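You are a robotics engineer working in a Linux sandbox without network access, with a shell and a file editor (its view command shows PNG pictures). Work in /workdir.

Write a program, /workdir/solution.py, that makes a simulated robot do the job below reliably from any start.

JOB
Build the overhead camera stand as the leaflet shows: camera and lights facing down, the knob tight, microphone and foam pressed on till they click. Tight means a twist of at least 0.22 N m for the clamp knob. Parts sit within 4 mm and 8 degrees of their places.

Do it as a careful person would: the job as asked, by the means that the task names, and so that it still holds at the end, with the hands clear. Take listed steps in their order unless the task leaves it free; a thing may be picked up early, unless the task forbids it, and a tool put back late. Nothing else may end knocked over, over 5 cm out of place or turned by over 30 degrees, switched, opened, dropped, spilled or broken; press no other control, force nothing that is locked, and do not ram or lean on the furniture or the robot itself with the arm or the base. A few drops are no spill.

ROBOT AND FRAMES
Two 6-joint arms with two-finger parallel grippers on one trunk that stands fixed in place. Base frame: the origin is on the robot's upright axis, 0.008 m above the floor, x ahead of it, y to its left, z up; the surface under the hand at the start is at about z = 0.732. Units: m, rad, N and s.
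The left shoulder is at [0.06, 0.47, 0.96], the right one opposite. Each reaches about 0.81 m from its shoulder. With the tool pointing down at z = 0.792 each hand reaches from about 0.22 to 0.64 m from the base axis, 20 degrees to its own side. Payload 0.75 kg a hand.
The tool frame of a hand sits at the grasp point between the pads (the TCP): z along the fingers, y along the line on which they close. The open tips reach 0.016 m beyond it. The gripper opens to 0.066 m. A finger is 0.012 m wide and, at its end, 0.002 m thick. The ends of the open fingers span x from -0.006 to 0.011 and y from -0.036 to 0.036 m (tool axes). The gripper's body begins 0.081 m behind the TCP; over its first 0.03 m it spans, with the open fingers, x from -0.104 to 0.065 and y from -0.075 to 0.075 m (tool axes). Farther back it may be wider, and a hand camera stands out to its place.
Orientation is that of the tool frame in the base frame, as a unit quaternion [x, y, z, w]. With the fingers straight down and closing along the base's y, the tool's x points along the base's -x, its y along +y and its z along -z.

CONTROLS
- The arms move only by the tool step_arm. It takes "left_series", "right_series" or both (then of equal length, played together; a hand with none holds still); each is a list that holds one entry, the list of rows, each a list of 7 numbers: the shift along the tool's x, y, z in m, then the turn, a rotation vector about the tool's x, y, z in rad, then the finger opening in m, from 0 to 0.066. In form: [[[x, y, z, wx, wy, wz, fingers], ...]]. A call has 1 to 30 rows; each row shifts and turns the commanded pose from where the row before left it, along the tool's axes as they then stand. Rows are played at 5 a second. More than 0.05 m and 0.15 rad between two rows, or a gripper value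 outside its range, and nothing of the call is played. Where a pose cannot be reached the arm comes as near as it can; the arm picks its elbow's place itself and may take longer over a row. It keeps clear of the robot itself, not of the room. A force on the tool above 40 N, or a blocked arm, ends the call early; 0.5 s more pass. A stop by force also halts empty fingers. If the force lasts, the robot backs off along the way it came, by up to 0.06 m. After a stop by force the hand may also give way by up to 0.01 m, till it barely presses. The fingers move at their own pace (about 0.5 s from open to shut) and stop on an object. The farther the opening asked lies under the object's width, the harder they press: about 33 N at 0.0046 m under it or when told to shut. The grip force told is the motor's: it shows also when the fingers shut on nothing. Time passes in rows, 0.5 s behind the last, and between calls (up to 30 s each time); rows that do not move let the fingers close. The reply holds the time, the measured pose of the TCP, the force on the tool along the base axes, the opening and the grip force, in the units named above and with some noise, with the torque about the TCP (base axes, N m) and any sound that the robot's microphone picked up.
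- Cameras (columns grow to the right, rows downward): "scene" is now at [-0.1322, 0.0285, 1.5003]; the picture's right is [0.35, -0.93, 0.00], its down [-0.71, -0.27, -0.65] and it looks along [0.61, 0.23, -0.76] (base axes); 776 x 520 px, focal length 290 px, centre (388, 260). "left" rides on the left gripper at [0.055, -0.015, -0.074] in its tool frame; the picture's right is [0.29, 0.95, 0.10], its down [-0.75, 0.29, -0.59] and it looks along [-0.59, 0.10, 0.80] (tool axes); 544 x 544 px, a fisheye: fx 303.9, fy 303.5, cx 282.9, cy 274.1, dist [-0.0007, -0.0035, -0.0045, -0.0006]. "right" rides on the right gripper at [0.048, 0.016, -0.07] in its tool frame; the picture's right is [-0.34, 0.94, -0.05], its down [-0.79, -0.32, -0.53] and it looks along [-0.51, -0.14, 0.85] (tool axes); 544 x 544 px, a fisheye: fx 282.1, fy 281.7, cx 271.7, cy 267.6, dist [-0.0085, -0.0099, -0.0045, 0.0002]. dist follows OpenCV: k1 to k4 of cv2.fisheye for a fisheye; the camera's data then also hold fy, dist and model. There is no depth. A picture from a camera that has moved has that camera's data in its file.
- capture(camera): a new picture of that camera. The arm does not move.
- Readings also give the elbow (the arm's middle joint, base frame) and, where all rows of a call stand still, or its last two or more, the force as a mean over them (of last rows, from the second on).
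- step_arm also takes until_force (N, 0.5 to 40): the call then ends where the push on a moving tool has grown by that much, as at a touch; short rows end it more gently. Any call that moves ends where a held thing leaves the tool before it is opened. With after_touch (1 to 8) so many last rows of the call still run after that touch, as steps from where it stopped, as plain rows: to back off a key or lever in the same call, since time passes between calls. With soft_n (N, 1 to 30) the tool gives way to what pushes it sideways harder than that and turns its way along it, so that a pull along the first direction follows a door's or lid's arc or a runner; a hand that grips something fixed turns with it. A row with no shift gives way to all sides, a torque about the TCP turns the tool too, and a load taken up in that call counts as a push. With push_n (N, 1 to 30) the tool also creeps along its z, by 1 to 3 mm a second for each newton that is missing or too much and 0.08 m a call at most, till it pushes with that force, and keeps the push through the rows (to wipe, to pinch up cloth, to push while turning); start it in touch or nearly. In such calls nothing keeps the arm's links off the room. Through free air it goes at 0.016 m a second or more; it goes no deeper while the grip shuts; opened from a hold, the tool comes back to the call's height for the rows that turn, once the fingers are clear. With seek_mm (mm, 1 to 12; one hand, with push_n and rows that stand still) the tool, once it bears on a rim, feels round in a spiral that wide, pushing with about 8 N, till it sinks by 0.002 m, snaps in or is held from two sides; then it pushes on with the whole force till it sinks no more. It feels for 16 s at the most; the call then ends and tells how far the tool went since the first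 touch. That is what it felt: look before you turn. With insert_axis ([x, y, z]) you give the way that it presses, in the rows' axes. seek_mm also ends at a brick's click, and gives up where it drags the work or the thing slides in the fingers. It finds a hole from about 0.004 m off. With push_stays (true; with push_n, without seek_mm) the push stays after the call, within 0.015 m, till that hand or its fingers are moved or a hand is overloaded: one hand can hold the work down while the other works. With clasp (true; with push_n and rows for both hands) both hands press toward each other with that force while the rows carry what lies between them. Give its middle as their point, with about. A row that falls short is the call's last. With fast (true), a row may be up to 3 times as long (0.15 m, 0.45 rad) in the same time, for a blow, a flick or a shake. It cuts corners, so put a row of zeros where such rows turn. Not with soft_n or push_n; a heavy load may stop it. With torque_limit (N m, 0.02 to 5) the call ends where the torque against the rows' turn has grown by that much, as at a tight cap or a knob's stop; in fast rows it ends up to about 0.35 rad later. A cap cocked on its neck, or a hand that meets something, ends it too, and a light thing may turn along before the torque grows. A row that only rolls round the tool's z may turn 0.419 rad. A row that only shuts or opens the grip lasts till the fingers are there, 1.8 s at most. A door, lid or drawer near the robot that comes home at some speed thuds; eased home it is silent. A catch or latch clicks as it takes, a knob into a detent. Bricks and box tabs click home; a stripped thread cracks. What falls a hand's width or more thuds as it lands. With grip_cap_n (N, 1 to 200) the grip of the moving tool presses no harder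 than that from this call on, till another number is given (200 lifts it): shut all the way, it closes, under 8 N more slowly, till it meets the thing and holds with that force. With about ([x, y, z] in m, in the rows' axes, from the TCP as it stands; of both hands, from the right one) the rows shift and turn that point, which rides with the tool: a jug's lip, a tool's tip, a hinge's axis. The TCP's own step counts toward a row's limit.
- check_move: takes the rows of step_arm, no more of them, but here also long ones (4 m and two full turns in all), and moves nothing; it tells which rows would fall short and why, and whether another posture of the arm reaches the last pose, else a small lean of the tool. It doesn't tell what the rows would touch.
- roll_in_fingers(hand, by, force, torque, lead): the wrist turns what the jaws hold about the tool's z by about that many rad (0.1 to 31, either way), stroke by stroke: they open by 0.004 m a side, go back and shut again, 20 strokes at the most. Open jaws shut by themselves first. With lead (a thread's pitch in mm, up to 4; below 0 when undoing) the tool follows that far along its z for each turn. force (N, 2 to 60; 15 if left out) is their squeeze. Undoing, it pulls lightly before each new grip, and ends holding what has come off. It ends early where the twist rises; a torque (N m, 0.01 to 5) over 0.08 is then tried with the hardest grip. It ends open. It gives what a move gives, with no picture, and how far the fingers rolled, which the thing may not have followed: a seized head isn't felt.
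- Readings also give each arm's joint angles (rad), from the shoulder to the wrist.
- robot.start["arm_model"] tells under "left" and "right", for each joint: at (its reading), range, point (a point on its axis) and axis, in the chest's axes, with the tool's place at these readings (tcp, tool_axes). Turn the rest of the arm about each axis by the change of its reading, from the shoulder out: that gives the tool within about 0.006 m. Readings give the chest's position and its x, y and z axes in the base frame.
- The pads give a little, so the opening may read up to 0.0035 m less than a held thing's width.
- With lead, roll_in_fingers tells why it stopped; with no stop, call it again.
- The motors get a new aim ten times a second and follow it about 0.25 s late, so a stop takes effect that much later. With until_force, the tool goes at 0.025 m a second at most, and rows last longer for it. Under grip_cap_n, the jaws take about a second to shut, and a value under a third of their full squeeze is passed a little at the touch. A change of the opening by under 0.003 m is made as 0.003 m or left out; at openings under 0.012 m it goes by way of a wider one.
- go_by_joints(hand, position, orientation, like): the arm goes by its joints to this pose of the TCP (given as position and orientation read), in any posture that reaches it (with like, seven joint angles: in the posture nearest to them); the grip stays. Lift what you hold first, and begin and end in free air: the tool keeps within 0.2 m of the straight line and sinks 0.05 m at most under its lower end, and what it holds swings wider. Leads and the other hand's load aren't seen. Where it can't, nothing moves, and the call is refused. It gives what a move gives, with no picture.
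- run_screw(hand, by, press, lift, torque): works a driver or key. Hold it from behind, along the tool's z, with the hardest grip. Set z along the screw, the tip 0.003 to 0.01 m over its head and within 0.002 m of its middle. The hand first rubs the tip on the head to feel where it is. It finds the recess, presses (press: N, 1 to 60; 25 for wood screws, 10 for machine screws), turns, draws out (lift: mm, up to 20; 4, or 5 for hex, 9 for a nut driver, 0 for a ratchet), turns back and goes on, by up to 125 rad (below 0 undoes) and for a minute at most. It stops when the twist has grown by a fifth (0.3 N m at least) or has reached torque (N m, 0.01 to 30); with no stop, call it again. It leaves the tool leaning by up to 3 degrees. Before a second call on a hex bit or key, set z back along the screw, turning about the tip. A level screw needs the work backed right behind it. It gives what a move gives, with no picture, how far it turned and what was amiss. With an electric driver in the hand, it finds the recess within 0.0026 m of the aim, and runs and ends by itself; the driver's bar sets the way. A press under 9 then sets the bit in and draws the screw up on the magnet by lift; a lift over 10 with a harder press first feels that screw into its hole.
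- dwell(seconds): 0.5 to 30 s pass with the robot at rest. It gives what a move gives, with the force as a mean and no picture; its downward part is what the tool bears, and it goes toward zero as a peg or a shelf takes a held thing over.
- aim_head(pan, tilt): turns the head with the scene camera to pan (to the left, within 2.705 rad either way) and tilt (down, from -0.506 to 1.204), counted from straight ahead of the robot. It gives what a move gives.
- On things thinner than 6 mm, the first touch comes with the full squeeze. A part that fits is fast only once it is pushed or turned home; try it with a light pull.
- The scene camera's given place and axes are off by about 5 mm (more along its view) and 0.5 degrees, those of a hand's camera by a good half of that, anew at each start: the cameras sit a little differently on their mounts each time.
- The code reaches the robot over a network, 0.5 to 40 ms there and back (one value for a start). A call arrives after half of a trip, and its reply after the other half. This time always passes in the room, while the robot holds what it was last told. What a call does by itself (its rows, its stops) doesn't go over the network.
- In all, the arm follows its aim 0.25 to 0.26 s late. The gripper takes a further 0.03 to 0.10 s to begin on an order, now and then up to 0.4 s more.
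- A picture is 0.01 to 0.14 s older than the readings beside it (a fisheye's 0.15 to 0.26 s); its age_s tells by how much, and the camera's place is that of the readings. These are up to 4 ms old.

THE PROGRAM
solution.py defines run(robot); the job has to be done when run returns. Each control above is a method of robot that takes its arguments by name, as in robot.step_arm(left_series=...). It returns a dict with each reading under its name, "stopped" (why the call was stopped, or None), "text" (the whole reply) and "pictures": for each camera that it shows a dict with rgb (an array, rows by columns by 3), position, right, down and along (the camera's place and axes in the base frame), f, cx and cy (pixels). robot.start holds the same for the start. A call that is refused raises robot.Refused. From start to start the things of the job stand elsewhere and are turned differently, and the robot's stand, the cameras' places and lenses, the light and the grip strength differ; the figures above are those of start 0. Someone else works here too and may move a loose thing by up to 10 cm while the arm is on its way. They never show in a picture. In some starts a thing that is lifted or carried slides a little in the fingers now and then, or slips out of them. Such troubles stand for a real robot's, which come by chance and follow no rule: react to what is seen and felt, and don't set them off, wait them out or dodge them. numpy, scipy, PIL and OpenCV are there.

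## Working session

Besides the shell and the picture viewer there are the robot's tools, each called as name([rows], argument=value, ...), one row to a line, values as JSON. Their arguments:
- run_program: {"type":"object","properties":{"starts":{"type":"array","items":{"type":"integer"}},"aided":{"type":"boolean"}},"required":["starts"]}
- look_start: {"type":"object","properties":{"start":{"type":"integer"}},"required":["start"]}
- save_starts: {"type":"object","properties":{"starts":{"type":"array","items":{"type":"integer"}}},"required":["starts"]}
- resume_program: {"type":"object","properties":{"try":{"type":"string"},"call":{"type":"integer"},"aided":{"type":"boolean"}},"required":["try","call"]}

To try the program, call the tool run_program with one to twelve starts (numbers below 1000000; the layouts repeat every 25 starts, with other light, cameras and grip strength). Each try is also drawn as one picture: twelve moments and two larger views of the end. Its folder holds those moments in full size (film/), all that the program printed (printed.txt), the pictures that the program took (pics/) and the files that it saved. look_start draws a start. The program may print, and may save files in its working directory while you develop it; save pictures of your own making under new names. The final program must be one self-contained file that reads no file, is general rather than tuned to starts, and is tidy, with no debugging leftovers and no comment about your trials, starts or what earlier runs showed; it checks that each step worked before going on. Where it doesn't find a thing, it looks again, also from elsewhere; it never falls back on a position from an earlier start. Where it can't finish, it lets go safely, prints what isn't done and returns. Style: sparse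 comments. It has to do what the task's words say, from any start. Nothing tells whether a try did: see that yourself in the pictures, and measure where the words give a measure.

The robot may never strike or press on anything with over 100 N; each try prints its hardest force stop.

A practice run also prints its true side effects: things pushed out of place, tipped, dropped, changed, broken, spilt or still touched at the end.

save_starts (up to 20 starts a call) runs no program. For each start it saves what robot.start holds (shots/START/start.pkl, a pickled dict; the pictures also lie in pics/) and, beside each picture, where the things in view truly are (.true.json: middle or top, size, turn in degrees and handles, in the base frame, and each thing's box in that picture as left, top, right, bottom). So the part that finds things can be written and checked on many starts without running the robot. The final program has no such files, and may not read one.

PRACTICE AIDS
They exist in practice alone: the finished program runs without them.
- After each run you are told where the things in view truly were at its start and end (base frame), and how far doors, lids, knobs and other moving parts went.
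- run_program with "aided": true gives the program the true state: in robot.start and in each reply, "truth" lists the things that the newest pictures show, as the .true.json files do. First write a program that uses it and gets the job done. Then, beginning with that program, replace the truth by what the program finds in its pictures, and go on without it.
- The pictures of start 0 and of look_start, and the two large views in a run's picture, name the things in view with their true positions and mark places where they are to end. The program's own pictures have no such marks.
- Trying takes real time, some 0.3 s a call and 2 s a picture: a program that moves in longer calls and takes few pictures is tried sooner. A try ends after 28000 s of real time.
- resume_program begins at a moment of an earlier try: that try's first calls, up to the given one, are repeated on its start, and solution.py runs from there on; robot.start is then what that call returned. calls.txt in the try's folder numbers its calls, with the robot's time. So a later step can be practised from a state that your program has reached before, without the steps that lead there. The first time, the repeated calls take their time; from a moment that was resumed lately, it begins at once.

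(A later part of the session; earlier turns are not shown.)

```bash
cd /workdir && cat src/g_space.py src/h_plan.py
```

```text
# ---------------------------------------------------------------- free space

@functools.lru_cache(64)
def hand_balls(opening):
    """Balls that cover the hand, as rows of centre and radius in the tool's frame."""
    finger = []
    for z in (15.6, 11, 5, -2, -10, -19, -30):
        u = (16 - z) / 46
        finger += [(x, y, z, 0.4 + 1.5 * u) for x in np.linspace(-1.3 - 16 * u, 8.4 + 9 * u, 3)
                   for y in (0.4 + 4 * u, 1.6 + 20 * u)]
    finger += [(x, 14, z, 15) for x in (-12, 2, 17) for z in (-46, -66)]
    balls = [(x, k * (y + opening / MM / 2), z, r) for x, y, z, r in finger for k in (-1, 1)]
    balls += [(x, y, -95, 20) for x in (-10, 10) for y in range(-63, 64, 21)]
    balls += [(x, y, z, r) for x, z, r in ((53, -76, 18), (33, -88, 16), (-87, -113, 27), (-52, -125, 24))
              for y in (-12, 12)]
    balls += [(0, 0, -130, 31), (0, 0, -165, 36), (0, 0, -200, 38)]
    return np.array(balls) * MM


def load_balls(thing, local):
    points = thing.shape.edges[:, :3]
    points = points[np.unique((points / 0.008).round(), axis=0, return_index=True)[1]]
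    return np.c_[apply(local, points), np.full(len(points), 2 * MM)]


LEVERS = np.array([3, 3, 3, 1, 1, 0.7])
LIFTS = np.array([(0, -a, b, 0, (a - b) / 2, 0) for a, b in ((0.12, 0), (0.25, 0), (0.3, 0.3), (0.45, 0.15), (0.75, 0.4))])


class Space:
    """What one arm has to keep clear of just now."""

    def __init__(self, world, arm, leave_out=(), alone=False):
        self.arm, self.floor, self.board = arm, world.table_height, world.board
        self.groups = [(t.middle, t.shape.radius, t.solids) for t in world.things
                       if t.known and not t.rides_on(arm) and t not in leave_out]
        self.groups.append((np.zeros(3), 9, world.room))
        for other in world.arms:
            for q in [other.q, *other.intent] if other is not arm and not alone else ():
                frames = other.frames(q)
                load = placed(other.held.shape.solids, frames[-1] @ other.held.local) if other.held else []
                self.groups.append((frames[3][:3, 3], 0.36, arm_solids(other, q) + load))

    def clearance(self, centres, radii, worth=1):
        points = centres.reshape(-1, 3)
        room = np.minimum(points[:, 2] - self.floor, 0.1)
        for middle, radius, solids in self.groups:
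            near = np.flatnonzero(((points - middle) ** 2).sum(1) < (radius + 0.065) ** 2)
            for some in np.array_split(near, 1 + len(near) // 8000) if len(near) else ():
                room[some] = np.minimum(room[some], -depth_in(solids, points[some]))
        return ((room.reshape(centres.shape[:-1]) - radii) * worth).min(-1)

    def around_hand(self, T, opening):
        """The hand's clearance, that of its bulky parts counting for less."""
        balls = hand_balls(opening)
        return self.clearance(apply(T, balls[:, :3]), balls[:, 3], np.where(balls[:, 3] > 0.01, 0.3, 1))

    def around_forearm(self, q):
        return self.clearance(apply(self.arm.frames(q)[2], np.outer(np.linspace(0.05, 0.27, 6), Z)), 0.038)

    def around_arm(self, q):
        """The clearance of the hand, its load and the forearm in each posture."""
        arm, balls = self.arm, hand_balls(self.arm.width)
        if arm.held:
            balls = np.vstack([balls, load_balls(arm.held, arm.held.local)])
        return np.minimum(self.clearance(apply(arm.frames(q)[-1], balls[:, :3]), balls[:, 3]), self.around_forearm(q))

    def lookouts(self, point, distance, elevation=55 * DEG, bearing=None, across=np.zeros(3)):
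        """Postures from which the hand's camera sees a point, the best first; across is a line of sight to avoid."""
        arm = self.arm
        outward = heading(point - arm.shoulder[:3, 3])
        far, high, side, roll, lean = (a.ravel() for a in np.meshgrid(
            distance * np.array([1, 1.25, 1.6, 2.1]), np.arange(10, 86, 15) * DEG, np.arange(-80, 81, 20) * DEG,
            np.array([0, -50, 50, -100, 100, -150, 150]) * DEG, np.array([12, 24]) * DEG))
        T = turn(2, outward + side) @ turn(1, high - np.pi / 2) @ DOWN
        eyes = point - far[:, None] * T[:, :3, 2]
        T = T @ turn(2, roll) @ turn(1, lean)
        T = moved(T, eyes - apply(T, arm.mount[:3, 3]))
        q = arm.postures(T)
        cost = 4 * np.log(far / distance) + ((high - elevation) / 0.4) ** 2 + 3 * (unit(point - eyes) @ across) ** 2
        cost += (side / 1.5) ** 2 if bearing is None else (wrap(outward + side - bearing) / 0.4) ** 2
        cost = (cost[:, None] + 0.5 * strain(q) + 0.35 * abs(q - arm.q).max(-1)).ravel()
        order = np.argsort(cost)[:np.isfinite(cost).sum()]
        solids = [s for middle, radius, group in self.groups for s in group if depth_in([s], point[None])[0] < -0.02]
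        for some in np.array_split(order, 1 + len(order) // 30) if len(order) else ():
            postures = q.reshape(-1, 6)[some]
            yield from postures[(self.around_arm(postures) > 0.025) & ~hidden(solids, point, eyes[some // 2], 4 * MM)]


class Route:
    """Joint postures that lead an arm to a goal through free space."""

    def __init__(self, space, goal):
        self.space, self.arm, self.ends = space, space.arm, np.array([space.arm.q, goal])
        self.room_at_ends, self.margin = space.around_arm(self.ends), None

    def stops(self):
        for self.margin in (0.028, 0.011, 0.0045):
            if (way := self.shortest()) is not None:
                return self.eased(way) if self.arm.held else way
        raise Trouble(f"no free way for the {self.arm.name} arm")

    def free(self, q):
        """Which of the postures keep the margin; near the ends less will do."""
        least = np.minimum(0.65 * self.room_at_ends, self.room_at_ends - 4e-5 / self.margin)
        away = np.maximum(norm((q[:, None] - self.ends) * LEVERS, axis=2) - 0.25, 0)
        return self.space.around_arm(q) > np.minimum((least + 1.5 * self.margin * away).min(1), self.margin)

    def open_between(self, a, b):
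        return self.free(np.linspace(a, b, 2 + int(norm((b - a) * LEVERS) / 0.08))).all()

    def waypoints(self):
        arm = self.arm
        for q in self.ends:
            T = arm.frames(q)[-1]
            backed = [arm.joints(moved(T, up * Z - back * T[:3, 2]), q)
                      for back, up in ((0.04, 0), (0.09, 0), (0.15, 0), (0, 0.04), (0, 0.1), (0.05, 0.05),
                                       (0.08, 0.08 * T[2, 2]), (0.16, 0.12 * T[2, 2]))]
            yield from backed + [p + lift for p in (q, backed[1]) for lift in LIFTS]
            for far, up in ((0.04, 0.002), (0.08, 0.01), (0.12, 0.04), (0.12, 0.15)) if self.margin < 0.02 or arm.held else ():
                yield from (arm.joints(moved(T, far * side + up * Z), q) for side in spins(12)[:, :3, 0])
        for between in np.linspace(*self.ends, 5)[1:-1]:
            yield from [*between + LIFTS, np.r_[arm.home[:3], between[3:]]]

    def shortest(self):
        stops = np.clip(list(self.waypoints()), LOWEST + 0.05, HIGHEST - 0.05)
        stops = np.vstack([self.ends, stops[self.free(stops)]])
        costs = norm((stops[:, None] - stops) * LEVERS, axis=2)
        if self.arm.held:
            costs = np.array([self.risk(np.stack(np.broadcast_arrays(start, stops), 1)) for start in stops])
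        queue, reached = [(0, 0, [0])], set()
        while queue:
            _, gone, way = heapq.heappop(queue)
            if way[-1] in reached or len(way) > 1 and not self.open_between(*stops[way[-2:]]):
                continue
            if way[-1] == 1:
                return stops[way]
            reached.add(way[-1])
            for i, cost in enumerate(gone + 0.3 + costs[way[-1]]):
                heapq.heappush(queue, (cost + costs[i, 1], cost, way + [i]))
        return None

    def risk(self, ways):
        """The ways' lengths, weighted by the harm of a fall: worse from higher up, near the table's edge and far out."""
        held, legs = self.arm.held, np.diff(ways, axis=1)
        T = self.arm.frames(ways[:, :-1] + np.linspace(0.125, 0.875, 4).reshape(4, 1, 1, 1) * legs)[-1]
        point = apply(T, apply(held.local, held.shape.middle))
        _, y, z = np.moveaxis(apply(inv(self.space.board.pose), point), -1, 0)
        leeway = np.maximum([y + 0.2, 0.78 - norm((abs(point) - abs(self.arm.shoulder[:3, 3]))[..., :2], axis=-1)], 0)
        height = np.maximum(z, 0.07)
        harm = height * (6 + 120 * np.exp(-leeway / (0.6 * height)).sum(0))
        return (norm(legs * LEVERS, axis=2) * (1 + harm.mean(0))).sum(1)

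    def eased(self, way):
        """Bends the way so that the load travels low and well over the table."""
        chance, self.margin = np.random.default_rng(0), max(self.margin, 0.02)
        counts = 1 + (norm(np.diff(way, axis=0) * LEVERS, axis=1) / 0.9).astype(int)
        way = np.vstack([np.linspace(a, b, n, endpoint=False) for a, b, n in zip(way, way[1:], counts)] + [way[-1]])
        for spread, i in itertools.product(np.geomspace(0.4, 0.1, 8), range(1, len(way) - 1)):
            options = np.tile(way[i - 1:i + 2], (100, 1, 1))
            options[1:, 1] += spread * (chance.normal(size=(99, 6)) / LEVERS * chance.random((99, 1))
                                        + chance.random((99, 2)) @ (way[[i - 1, i + 1]] - way[i]))
            risks = self.risk(options)
            risks[((options[:, 1] < LOWEST + 0.04) | (options[:, 1] > HIGHEST - 0.04)).any(1)] = np.inf
            better = options[np.argsort(risks)[:(risks < risks[0]).sum() + 1]]
            for a, b, c in better[self.free(better[:, 1])][:12:2]:
                if self.open_between(a, b) and self.open_between(b, c):
                    way[i] = b
                    break
        return way


# ---------------------------------------------------------------- grasps

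GAPS = np.array([14, 10, 7]) * MM       # how much wider than a part the fingers open, from roomy to tight
HOVERS = np.array([22, 15, 9]) * MM     # how high above a place a part is brought before it is lowered
SKEWS = np.array([0, -15, 15, -30, 30]) * DEG


class Grasp:
    """The tool's pose in a part's frame, with the part's width between the fingers."""

    def __init__(self, T, width, cost=0.0, firm=True):
        self.T, self.width, self.cost, self.firm = T, width, cost, firm
        self.openings = np.minimum(width + GAPS, WIDEST)

    def fits(self, thing):
        balls = np.vstack([hand_balls(self.openings[0]), hand_balls(self.width + (1.5 if self.firm else 7) * MM)])
        return (depth_in(thing.shape.solids, apply(self.T, balls[:, :3])) + balls[:, 3]).max() < 0


def grasps_of(thing, scale, rough):
    """The pinches of a part at every lean of the hand. Rough ones are skewed and serve only to carry it."""
    grasps, kind = [], thing.kind
    grips = kind.shoulders if kind.shoulders and isinstance(thing.parent, Thing) else kind.grips
    for rank, (middle, axis, width, beyond) in enumerate(grips):
        for y, skewed in itertools.product((axis, -axis)[:1 + kind.sides % 2], SKEWS if rough and kind.keyed else [0]):
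            upright = pose(p=np.array(middle) * scale * MM) @ turn(2, skewed) @ pose(np.c_[np.cross(y, -Z), y, -Z])
            back = pose(p=np.array([-3.5, 0, beyond - 16 - 11 * abs(skewed)]) * MM)
            tools = upright @ turn(1, np.arange(-180, 180, 2.5 if rough and not skewed else 7.5) * DEG) @ back
            grasps += [Grasp(T, width * scale * MM * (1 + 0.7 * abs(skewed)), 0.6 * rank + 6 * abs(skewed), not skewed)
                       for T in tools]
    return grasps


class Place:
    """A pose of a part, with what it costs each arm to have it there in each grasp."""

    def __init__(self, thing, T, rise=0.0, drop=0.0, cost=0.0):
        self.T, self.rise, self.drop, self.cost = T, rise, drop, cost
        self.poses = T @ thing.twins

    def rate(self, arm, grasps, floor):
        """Costs by grasp, twin and wrist posture, leaving obstacles aside."""
        tools = self.poses @ np.array([grasp.T for grasp in grasps])[:, None]
        lean = angle(tools[..., :3, 2], -Z)
        usable = lean < np.where(tools[..., 2, 3] - floor > 0.08, 95 * DEG, 62 * DEG)
        usable &= norm(apply(tools, -LINKS[6]) - arm.shoulder[:3, 3], axis=-1) < 0.605
        cost = np.full(lean.shape + (2,), np.inf, np.float32)
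        T = tools[usable]
        q, above = arm.postures(T), arm.postures(moved(T, (self.rise + HOVERS[0]) * Z))
        effort = np.maximum(strain(q), 0.7 * strain(above)) + np.where(abs(q - above).max(-1) < 1, 0, np.inf)
        cost[usable] = effort + (0.35 * effort ** 2 if self.rise else 0) + (lean[usable, None] / (32 * DEG)) ** 2
        return cost

    def room(self, space, tools, opening, hover):
        """The hand's clearance at the place and on its ways in and out."""
        tools = moved(tools, self.drop * Z)
        ways = [tools @ pose(p=-u * hover * Z) for u in (0, 1, 2.2)]
        ways += [moved(tools, u * (self.rise - self.drop + hover) * Z) for u in (0.5, 1)]
        return space.around_hand(np.array(ways), opening).min(0)

    def crowding(self, space, grasp, twins):
        """What the obstacles add to those costs."""
        tools = self.poses[twins] @ grasp.T
        roomy, tight = (self.room(space, tools, grasp.openings[k], HOVERS[k]) for k in (0, -1))
        tight = np.minimum(tight, 0.3 * space.around_forearm(space.arm.postures(tools)[:, 0]))
        cost = 3 * np.exp(-np.maximum(tight, -MM) / (1.5 * MM)) + 1.5 * np.exp(-np.maximum(roomy, 0) / (2 * MM))
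        cost += sum(2 * (space.around_hand(tools @ pose(p=-back * Z), grasp.openings[-1]) < 0) for back in (0.07, 0.1))
        return np.where(tight > -MM, cost, np.inf)


class Stance:
    """One way of having a part at a place: the arm, its grasp and posture, and the part's pose."""

    def __init__(self, place, space, grasp, twin, branch, cost):
        self.place, self.arm, self.grasp, self.twin, self.cost = place, space.arm, grasp, twin, cost
        self.T = place.poses[twin]
        tool = self.T @ grasp.T
        self.q = self.arm.postures(tool)[branch]
        self.opening, self.hover = max(itertools.product(grasp.openings, HOVERS), key=lambda pair: (
            min(place.room(space, tool, *pair), 2.5 * MM) + 0.1 * sum(pair)))


class Planner:
    """Finds the cheapest chain of grasps that brings a part to one of its goals, by way of other places."""

    REGRIP = 5.0

    def __init__(self, world, thing, goals, stops=(), lift=0.0, rough=False):
        self.thing, self.spaces = thing, {arm: Space(world, arm, [thing], alone=True) for arm in world.arms}
        grasps = grasps_of(thing, world.scale, rough)
        self.holder = thing.parent if thing.parent in world.arms else None
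        if self.holder:
            grasps.append(Grasp(inv(thing.local), self.holder.grasp.width, np.inf, self.holder.grasp.firm))
        self.holds = list(itertools.product(world.arms, grasps))
        self.places = [*goals, *stops] + ([] if self.holder else [Place(thing, thing.pose, lift)])
        self.goals = len(goals)
        self.tables = [np.concatenate([place.rate(arm, grasps, world.table_height) for arm in world.arms])
                       for place in self.places]
        self.best = np.array([table.min((1, 2)) for table in self.tables])
        self.best[:self.goals, [not grasp.firm for _, grasp in self.holds]] = np.inf
        self.effort = np.array([grasp.cost + thing.mistrust(grasp.T) for grasp in grasps] * 2)
        self.checked, self.stances = set(), []

    def chain(self):
        """The cheapest list of (place, hold) by the present costs."""
        extra = np.array([place.cost for place in self.places])
        taking = self.best + self.effort
        remaining = np.where(np.arange(len(self.places)) < self.goals, extra, np.inf)
        for _ in range(4):
            holding = (self.best + remaining[:, None]).min(0)
            remaining[self.goals:] = (extra + self.REGRIP + (taking + holding).min(1))[self.goals:]
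        holding = (self.best + remaining[:, None]).min(0)
        links, place = [], len(self.places) - 1
        if self.holder:
            hold = max(i for i, (arm, _) in enumerate(self.holds) if arm is self.holder)
            place, total = (self.best[:, hold] + remaining).argmin(), holding[hold]
            links.append((place, hold))
        else:
            total = remaining[place] - self.REGRIP
        while np.isfinite(total) and place >= self.goals:
            hold = (taking[place] + holding).argmin()
            links.append((place, hold))
            place = (self.best[:, hold] + remaining).argmin()
            links.append((place, hold))
        return links, total

    def solve(self):
        """Checks the cheapest chains for obstacles till one stands, and returns its cost."""
        while True:
            links, total = self.chain()
            if not np.isfinite(total):
                return total
            if self.checked.issuperset(links):
                for p, h in links:
                    (arm, grasp), choice = self.holds[h], divmod(self.tables[p][h].argmin(), 2)
                    self.stances.append(Stance(self.places[p], self.spaces[arm], grasp, *choice, self.best[p, h]))
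                return total
            for p, h in set(links) - self.checked:
                (arm, grasp), costs = self.holds[h], self.tables[p][h]
                twins = np.flatnonzero(np.isfinite(costs).any(1))
                costs[twins] += self.places[p].crowding(self.spaces[arm], grasp, twins)[:, None]
                self.best[p, h] = costs.min()
                self.checked.add((p, h))
                if np.isfinite(grasp.cost) and not grasp.fits(self.thing):
                    self.best[:, h] = np.inf
```

```bash
cd /workdir && cat src/i_find.py
```

```text
# ---------------------------------------------------------------- finding things

CELL, ABOVE_TABLE = 0.003, 0.018
CHART = np.stack(np.meshgrid(np.arange(0.17, 0.9, CELL), np.arange(-0.72, 0.72, CELL), 0), -1)[:, :, 0]


def chart_of(world, view, floors=()):
    """The view's colours as seen from above, without the known things; the last layer is what isn't bare table."""
    P = apply(inv(view.pose), CHART.reshape(-1, 3) + (world.table_height + ABOVE_TABLE) * Z).reshape(CHART.shape)
    uv = view.project(P)
    seen = view.inside(uv) & (P[..., 2] > 0)
    chart = np.dstack([view.sample(uv, tint.copy(), cv2.INTER_LINEAR) * seen for tint in np.moveaxis(view.tints, 2, 0)[:-1]])
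    world.obscure(view, None)
    view.blockers += placed(floors, inv(view.pose))
    covered = np.zeros(seen.shape, np.uint8)
    covered[::2, ::2] = cv2.dilate(chart.max(2), np.ones((3, 3)))[::2, ::2] > 0.15
    covered[covered > 0] = np.concatenate([hidden(view.blockers, np.zeros(3), some, 1.5 * MM)
                                           for some in np.array_split(P[covered > 0], 30)])
    chart *= 1 - cv2.dilate(covered, np.ones((3, 3)))[..., None]
    return np.dstack([chart, chart.sum(2).clip(0, 1) + 0.6 * ~seen]).astype(np.float32)


def hints(world, chart, thing, most=3):
    """Places where the chart has a patch of the thing's colours and size, the likeliest first."""
    shape, R = thing.shape, thing.rests[0]
    layers = [chart[..., colour].copy() for colour in thing.kind.colours]
    half = int(shape.radius / CELL) + 5
    best = np.zeros(chart.shape[:2], np.float32)
    for S in spins(24 if shape.radius > 0.05 else 3):
        figure = np.zeros((2 * half + 1,) * 2, np.float32)
        for piece in shape.corners:
            outline = ((piece - shape.middle) @ (S[:2, :3] @ R).T / CELL + half).round().astype(np.int32)
            cv2.fillConvexPoly(figure, cv2.convexHull(outline), 1)
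        rim = cv2.dilate(figure, np.ones((11, 11))) - cv2.dilate(figure, np.ones((5, 5)))
        shares = np.array([cv2.filter2D(layer, -1, figure / figure.sum()) for layer in layers])
        around = cv2.filter2D(0.7 * sum(layers) + 0.8 * chart[..., -1], -1, rim / rim.sum())
        best = np.maximum(best, np.minimum(shares.sum(0), 0.2 + 4 * shares.min(0)) - around)
    found = []
    while len(found) < most and best.max() > 0.12:
        row, column = divmod(best.argmax(), best.shape[1])
        found.append((best.max(), CHART[row, column] + (world.table_height + ABOVE_TABLE) * Z))
        cv2.circle(best, (int(column), int(row)), half - 3, 0, -1)
    return found


def lying(thing, point):
    """The ways in which a thing may lie around a point."""
    count = 60 if thing.shape.radius > 0.05 else 24
    for R in thing.rests:
        alike = (thing.kind.sides or count) if abs(R[2, 2]) > 0.999 else 1
        yield from thing.around(point, spins(count)[:count // alike, :3, :3] @ R)


def search(world, view, thing, seeds, reach, doubt=doubt_of(6 * MM, 0.2)):
    """The best match near any of the seed poses, which may be off to the side by reach. The first wins a near tie."""
    world.obscure(view, thing)
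    shape, seeds, up = thing.shape, inv(view.pose) @ np.array(list(seeds)), view.pose[2, :3]
    pixel = norm(apply(seeds[0], shape.middle)) / view.focal[0]
    blur = 2 if shape.radius > 45 * pixel and reach > 0.01 and view.lens is not None else 1
    A = adjoint(pose(p=shape.middle))
    large = shape.radius > 0.05 and thing.kind.seat and reach > 0.015
    schedules = ((4, 3, 2), (9, 6, 3, 2), (25, 15, 15, 9, 6, 3, 2))[:3 if large else 2]

    def slide(M):
        match = view.slide(shape, M, int(min(reach / pixel, 100)), blur)
        before, after = apply(M, shape.middle), apply(match.M, shape.middle)
        if unit(after) @ up < -0.45:
            match.M = moved(match.M, after * (before @ up / (after @ up) - 1))
        return match

    def refine(starts):
        matches = [view.fit(shape, M, M, A @ doubt @ A.T, reaches) for M in starts for reaches in schedules]
        for match in matches:
            match.score *= min(1, 1.8 * match.count / (1 + len(shape.seen_from(inv(match.M)[:3, 3]))))
        return max(matches, key=lambda match: match.merit * (1.06 if match in matches[:2] else 1))

    slid = sorted(map(slide, seeds), key=lambda match: -match.score)
    by_face = {tuple((up @ match.M[:3, :3]).round()): match for match in slid[::-1] if match.score > 0.5 * slid[0].score}
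    best = refine([seeds[0]] + [match.M for match in dict.fromkeys([*slid[:5], *by_face.values()])])
    if 0.25 < best.score < 0.7 and doubt[3, 3] > 0.01:
        middle = apply(best.M, shape.middle)
        nearer = [moved(best.M, -share * middle) for share in (0.05, 0.1, 0.15, 0.2) if large]
        best = refine([best.M] + [turned(best.M, rot(0.4 * axis), middle) for axis in spins(6)[:, :3, 0]] + nearer)
    return refine([best.M, thing.lookalike(best.M)]) if large else best


LEVEL = doubt_of([0.015, 0.015, 0.02], [0.002, 0.002, 0.1])
FLAT = doubt_of([2 * MM, 2 * MM, 0.2 * MM], [3e-4, 3e-4, 0.005])
PLAIN_FIRST = ("yoke", "boom", "battery", "weight", "foam", "camera", "post", "first light", "second light",
               "microphone", "spacer", "knob", "washer")


class Scout:
    """Moves the cameras about, finds the things and keeps track of them."""

    def __init__(self, robot):
        self.robot, self.arms = robot, [Arm(robot, "left", 1), Arm(robot, "right", -1)]
        self.things = {name: Thing(name, kind) for name, kind in KIT.items()}
        self.board, self.leaflet, self.base = (self.things[name] for name in ("board", "leaflet", "base"))
        self.parts = [self.things[name] for name in PLAIN_FIRST]
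        self.world = World(robot, self.arms, list(self.things.values()))
        self.board_places = self.board_votes = None

    def other(self, arm):
        return self.arms[arm is self.arms[0]]

    def stand(self):
        return [thing for thing in self.world.things if thing.known and thing.rides_on(self.base)]

    def carrier(self, thing):
        return self.things[thing.kind.seat[0]]

    def seat(self, thing):
        return self.carrier(thing).pose @ pose(p=np.array(thing.kind.seat[1:]) * self.world.scale * MM)

    def go(self, arm, q, spread=True):
        space = Space(self.world, arm)
        arm.travel(Route(space, q).stops()[1:], 0.8 if arm.held else 1)
        if spread and not arm.held and arm.opening < WIDEST and space.around_hand(arm.pose, WIDEST) > 4 * MM:
            arm.set_fingers(WIDEST)

    def park(self, *arms):
        for arm in arms:
            if abs(arm.q - arm.home).max() > 0.1:
                self.go(arm, arm.home)

    def position(self, arm, point, distance, **how):
        """Brings a hand's camera to where it sees a point."""
        q = next(Space(self.world, arm).lookouts(point, distance, **how), None)
        if q is None:
            raise Trouble(f"the {arm.name} hand can't look there")
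        self.go(arm, q)

    def look(self, point, distance, arms=None, **how):
        """A picture of a point by the nearest hand that can see it."""
        for arm in arms or sorted(self.arms, key=lambda arm: (bool(arm.held), -arm.side * point[1])):
            with contextlib.suppress(Trouble):
                if not self.other(arm).held:
                    self.park(self.other(arm))
                self.position(arm, point, distance, **how)
                return self.world.capture(arm)
        raise Trouble("no hand can look there")

    def track(self, view, thing, seeds=()):
        """Refines a thing's pose, or finds it near one of the seed poses. Returns None if too little of it shows."""
        if thing.squashed:
            return None
        match = self.world.match(view, thing)
        good = match.count >= 10 and match.score > 0.42 and match.surprise < 60
        log_match(self.world, view, thing, match, "track", good)
        if len(seeds) and not (good and match.score > 0.64):
            rival = search(self.world, view, thing, [*seeds] + [thing.lookalike(thing.pose)] * (thing.kind.sides == 2), 0.015)
            margin = 1.17 + 0.2 * norm(np.cross(rival.M[:3, 2], match.M[:3, 2]))
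            better = rival.merit > margin * match.merit and rival.score * rival.count > match.score * match.count
            log_match(self.world, view, thing, rival, "rival", rival.score > 0.52 and (better or not good))
            if rival.score > 0.52 and (better or not good):
                self.adopt(view, thing, rival, thing.parent)
                return True
        if good:
            self.world.absorb(view, thing, match)
        return bool(good) if good or match.count > 0.6 * len(thing.shape.seen_from(inv(match.M)[:3, 3])) else None

    def adopt(self, view, thing, match, parent=None, doubt=doubt_of(0.01, 0.2)):
        match.M[:3, 3] *= self.world.scale / self.world.drawn_scale
        self.world.put(thing, view.pose @ match.M, doubt, parent)
        self.world.absorb(view, thing, match)

    def supported(self, thing, T):
        """Whether a part in this pose would lie on the table or on the stand, rather than in the air or inside it."""
        points = apply(T, thing.shape.edges[:, :3])
        foot = points[:, 2].min() - self.world.table_height
        depths = depth_in([s for each in self.stand() if each is not thing for s in each.solids], points)
        return -0.012 < foot < 0.04 or depths.max() > -5 * MM and (depths > 2 * MM).mean() < 0.1

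    def recognise(self, view, thing, point, reach, seeds=(), least=0.55):
        """Tries to find the thing lying near a point."""
        world, doubt = self.world, LEVEL if thing is self.base else doubt_of(6 * MM, 0.2)
        match = search(world, view, thing, [*seeds, *lying(thing, point)], reach, doubt)
        T = view.pose @ match.M
        rivals = [other for other in self.parts if other.known and other is not thing
                  and norm(other.middle - apply(T, thing.shape.middle)) < 0.016]
        good = match.score > least and (thing is self.base or self.supported(thing, T) and all(
            other.parent is None and other.kind.draw is not thing.kind.draw and other.score < match.score for other in rivals))
        log_match(self.world, view, thing, match, "recognise foot %.0f" % ((apply(T, thing.shape.points)[:, 2].min() - world.table_height) / MM), good)
        if good:
            thing.score = match.score
            self.adopt(view, thing, match, doubt=doubt)
            for other in rivals if thing is not self.base else ():
                world.forget(other)
        return good

    def spot_base(self, view, least=0.55):
        """Tries to find the base anywhere in a view."""
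        return any(self.recognise(view, self.base, point + 0.025 * Z, 0.03, least=least)
                   for _, point in hints(self.world, chart_of(self.world, view), self.base, 5))

    def disputed(self, view, thing):
        """Whether a fresh search in this view has the thing lying another way."""
        rival = search(self.world, view, thing, [thing.pose, *lying(thing, thing.middle)], 0.016)
        log_match(self.world, view, thing, rival, "dispute %.2f" % norm(gap(thing.pose, thing.nearest(view.pose @ rival.M))[3:]), True)
        return rival.score > 0.47 and norm(gap(thing.pose, thing.nearest(view.pose @ rival.M))[3:]) > 0.4

    def scan(self, view, leave_out=None):
        """Takes in what a view shows, and returns leads to the missing things: strength, place and thing."""
        world, eye, leads = self.world, view.pose[:3, 3], []
        if view.camera in self.arms:
            self.survey(view)
            for thing in [self.base, *self.parts]:
                loose = thing.known and thing.parent is None and thing is not leave_out
                if loose and norm(thing.middle - eye) < 0.27 + 1.5 * thing.shape.radius:
                    world.loosen(thing, doubt_of([0.5 * MM, 0.5 * MM, 0.1 * MM], [3e-4, 3e-4, 0.003]))
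                    lost = self.track(view, thing) is False
                    if lost and thing is self.base:
                        self.spot_base(view)
                    elif lost:
                        world.forget(thing)
        missing = [thing for thing in self.parts if thing.local is None]
        chart = chart_of(world, view, self.base.solids) if missing else None
        for thing in missing:
            for strength, point in hints(world, chart, thing):
                strength *= self.credit(eye, point)
                if strength > 0.3 and not thing.known and norm(point - eye) < 0.3 + 2 * thing.shape.radius:
                    self.recognise(view, thing, point, 0.02, least=0.5 if thing.shape.radius > 0.05 else 0.55)
                leads.append((strength, point, thing))
        return leads

    def credit(self, eye, point):
        """How likely a patch of colour is a missing part rather than the leaflet or the room."""
        on_leaflet = hidden(self.leaflet.solids, eye, point[None], 0.025)[0]
        return (0.4 if on_leaflet else 1) * (0.4 if depth_in(self.board.solids, point[None])[0] < -0.09 else 1)

    def find(self, wanted):
        """Follows up the head's and the hands' leads, and combs the table, till the wanted things are known."""
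        if all(thing.known for thing in wanted):
            return True
        self.park(*self.arms)
        leads = self.scan(self.world.capture(self.world.head))
        for thing in wanted:
            leads += [(0.7, point, thing) for point in thing.trail[-2:]]
            if thing.tried and self.carrier(thing) in self.stand():
                leads.append((0.38, apply(self.seat(thing), thing.shape.middle + 0.015 * Z), thing))
        for strength, floor, xs, ys in ((0.42, self.board, (-0.27, 0, 0.27), (0.02,)),
                                        (0.34, self.base, (-0.05, 0.05), (-0.11, -0.04)),
                                        (0.3, self.board, (-0.4, -0.14, 0.14, 0.4), (-0.13, 0.16))):
            leads += [(strength, apply(floor.pose, (x, y, 0.02 if floor is self.base else 0.01)), None) for x in xs for y in ys]
        visited = [self.base.middle + Z]
        while len(visited) < 36 and (missing := [thing for thing in wanted if not thing.known]):
            leads = [(strength, point, thing) for strength, point, thing in leads if thing in [None, *missing]
                     and strength > 0.1 and norm(point - visited, axis=1).min() > 0.04]
            if not leads:
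                break
            points = np.array([lead[1] for lead in leads])
            taken = [s for thing in self.parts if thing.known for s in thing.solids] + self.world.room
            worth = np.where(depth_in(taken, points - 4 * MM * Z) > -6 * MM, 0.2, 1) * [lead[0] for lead in leads]
            visited.append(points[np.argmax(worth - 0.3 * norm((points - visited[-1])[:, :2], axis=1))])
            log("lead", visited[-1], [(round(float(l[0]), 2), l[2] and l[2].name) for l in leads if (l[1] == visited[-1]).all()])
            try:
                view = self.look(visited[-1], 0.23, elevation=65 * DEG)
            except Trouble:
                continue
            leads += self.scan(view)
            for thing in missing if len(missing) < 3 else ():
                if not thing.known:
                    self.recognise(view, thing, visited[-1], 0.06, least=0.62)
        return all(thing.known for thing in wanted)

    def calibrate(self, arm):
        """Learns the errors of an arm and its camera from the fingers and from three views of the base."""
        world, base = self.world, self.base
        world.sight_fingers(world.capture(arm))
        outward, good = heading(base.middle - arm.shoulder[:3, 3]), 0
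        for distance, elevation, side in 2 * ((0.28, 55, 0), (0.2, 40, 0.6), (0.22, 70, -0.8), (0.3, 45, -0.4)):
            view = self.look(base.middle, distance, [arm], elevation=elevation * DEG, bearing=outward + side)
            good += self.track(view, base) or self.recognise(view, base, base.middle, 0.11, [base.pose])
            if good == 3:
                return view.balance(view.spots(base.shape, inv(view.pose) @ base.pose)[0])
        raise Trouble(f"the {arm.name} camera doesn't show the base")

    def prepare(self):
        world, base = self.world, self.base
        for arm in self.arms:
            arm.resync()
            arm.travel([arm.home])
        for pan, tilt in ((0, 0.9), (0.2, 0.8), (-0.2, 1.0)):
            view = world.aim_head(pan, tilt)
            view.balance(view.project(apply(inv(view.pose), [(0.1, y, 0.74) for y in np.linspace(-0.3, 0.3, 25)])))
            if self.spot_base(view, 0.48):
                break
        else:
            raise Trouble("can't find the base")
        world.put(base, base.pose, LEVEL)
        for arm in self.arms:
            world.table_height = base.pose[2, 3] - 8 * MM
            self.calibrate(arm)
        self.track(view, base)
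        view.balance(view.spots(base.shape, inv(view.pose) @ base.pose)[0])
        self.furnish(view)
        self.find_wall(view)
        log("prepared: scale", world.scale, "table", world.table_height, [a.offsets * 1000 for a in self.arms], [a.white for a in self.arms])
        self.park(*self.arms)

    def furnish(self, view):
        """Finds the leaflet and the board in the head's picture."""
        world, eye, (x, y, _) = self.world, view.pose[:3, 3], self.base.middle
        world.table_height = z = self.base.pose[2, 3] - 8 * MM * world.scale
        seeds = [moved(turn(2, yaw * DEG), [0.7, 0, z + up]) for yaw in range(-114, -65, 8) for up in (-0.03, 0, 0.03)]
        T = view.pose @ search(world, view, self.leaflet, seeds, 0.3, doubt_of(0.04, [0.003, 0.003, 0.1])).M
        self.leaflet.size = np.clip((z - eye[2]) / (T[2, 3] - eye[2]), 0.85, 1.15)
        world.redraw()
        world.put(self.leaflet, moved(T, (self.leaflet.size - 1) * (T[:3, 3] - eye)), LEVEL)
        seeds = [moved(turn(2, yaw * DEG), [x + 0.05, y, self.base.pose[2, 3]]) for yaw in np.arange(-108, -71, 1.5)]
        self.board.local = view.pose @ search(world, view, self.board, seeds, 0.13, 16 * FLAT).M
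        grid = np.array(np.meshgrid(np.arange(-18, 19, 3), np.arange(-75, 76, 3), np.linspace(-2, 2, 7))).reshape(3, -1).T
        self.board_places = self.board.pose @ moved(turn(2, grid[:, 2] * DEG), grid * [MM, MM, 0])
        self.board_votes = 30.0 * (abs(grid[:, 1]) < 10) - norm(grid, axis=1) / 10
        log_view(view, [self.board, self.leaflet, self.base], "furnish")

    def find_wall(self, view):
        """Takes the line where the wood ends, left of the board, for the foot of the wall with the window sill."""
        xs = np.arange(-0.46, -0.72, -0.004)
        strip = np.stack(np.meshgrid(xs, np.linspace(-0.12, 0.2, 30), -0.008), -1)[:, :, 0]
        rgb = np.log(view.sample(view.project(apply(inv(view.pose) @ self.board.pose, strip))).clip(1))
        warmth = np.median(rgb[..., 0] - rgb[..., 2], 0)
        end = xs[(warmth[:-4] - warmth[4:]).argmax()]
        end = min(end, apply(inv(self.board.pose), (0.35, 0.55, 0.75))[0])
        wall, sill = slab((-2, end), (-2, 2), (-1, 2)), slab((-2, end + 0.045), (-2, -0.08), (0.14, 0.21))
        self.world.room = [DECK, *placed([wall, sill], self.board.pose)]
        log("wall", end, xs[(warmth[:-4] - warmth[4:]).argmax()], apply(self.board.pose, np.array([end, 0, 0])))

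    def survey(self, view):
        """Adds a hand's view to the votes on where the faint board and its ribs lie."""
        world, board = self.world, self.board
        self.board_places[:, 2, 3] = self.base.pose[2, 3]
        self.board_votes += view.sweep(board.shape, self.board_places)
        M = inv(view.pose) @ self.board_places[self.board_votes.argmax()]
        world.obscure(view, board)
        board.local = view.pose @ view.fit(board.shape, M, M, FLAT, (4, 3, 2)).M
        world.table_height = self.base.pose[2, 3] - 8 * MM * world.scale
        log("    board", board.pose[:3, 3], heading(board.pose[:3, 0]) / DEG)
```

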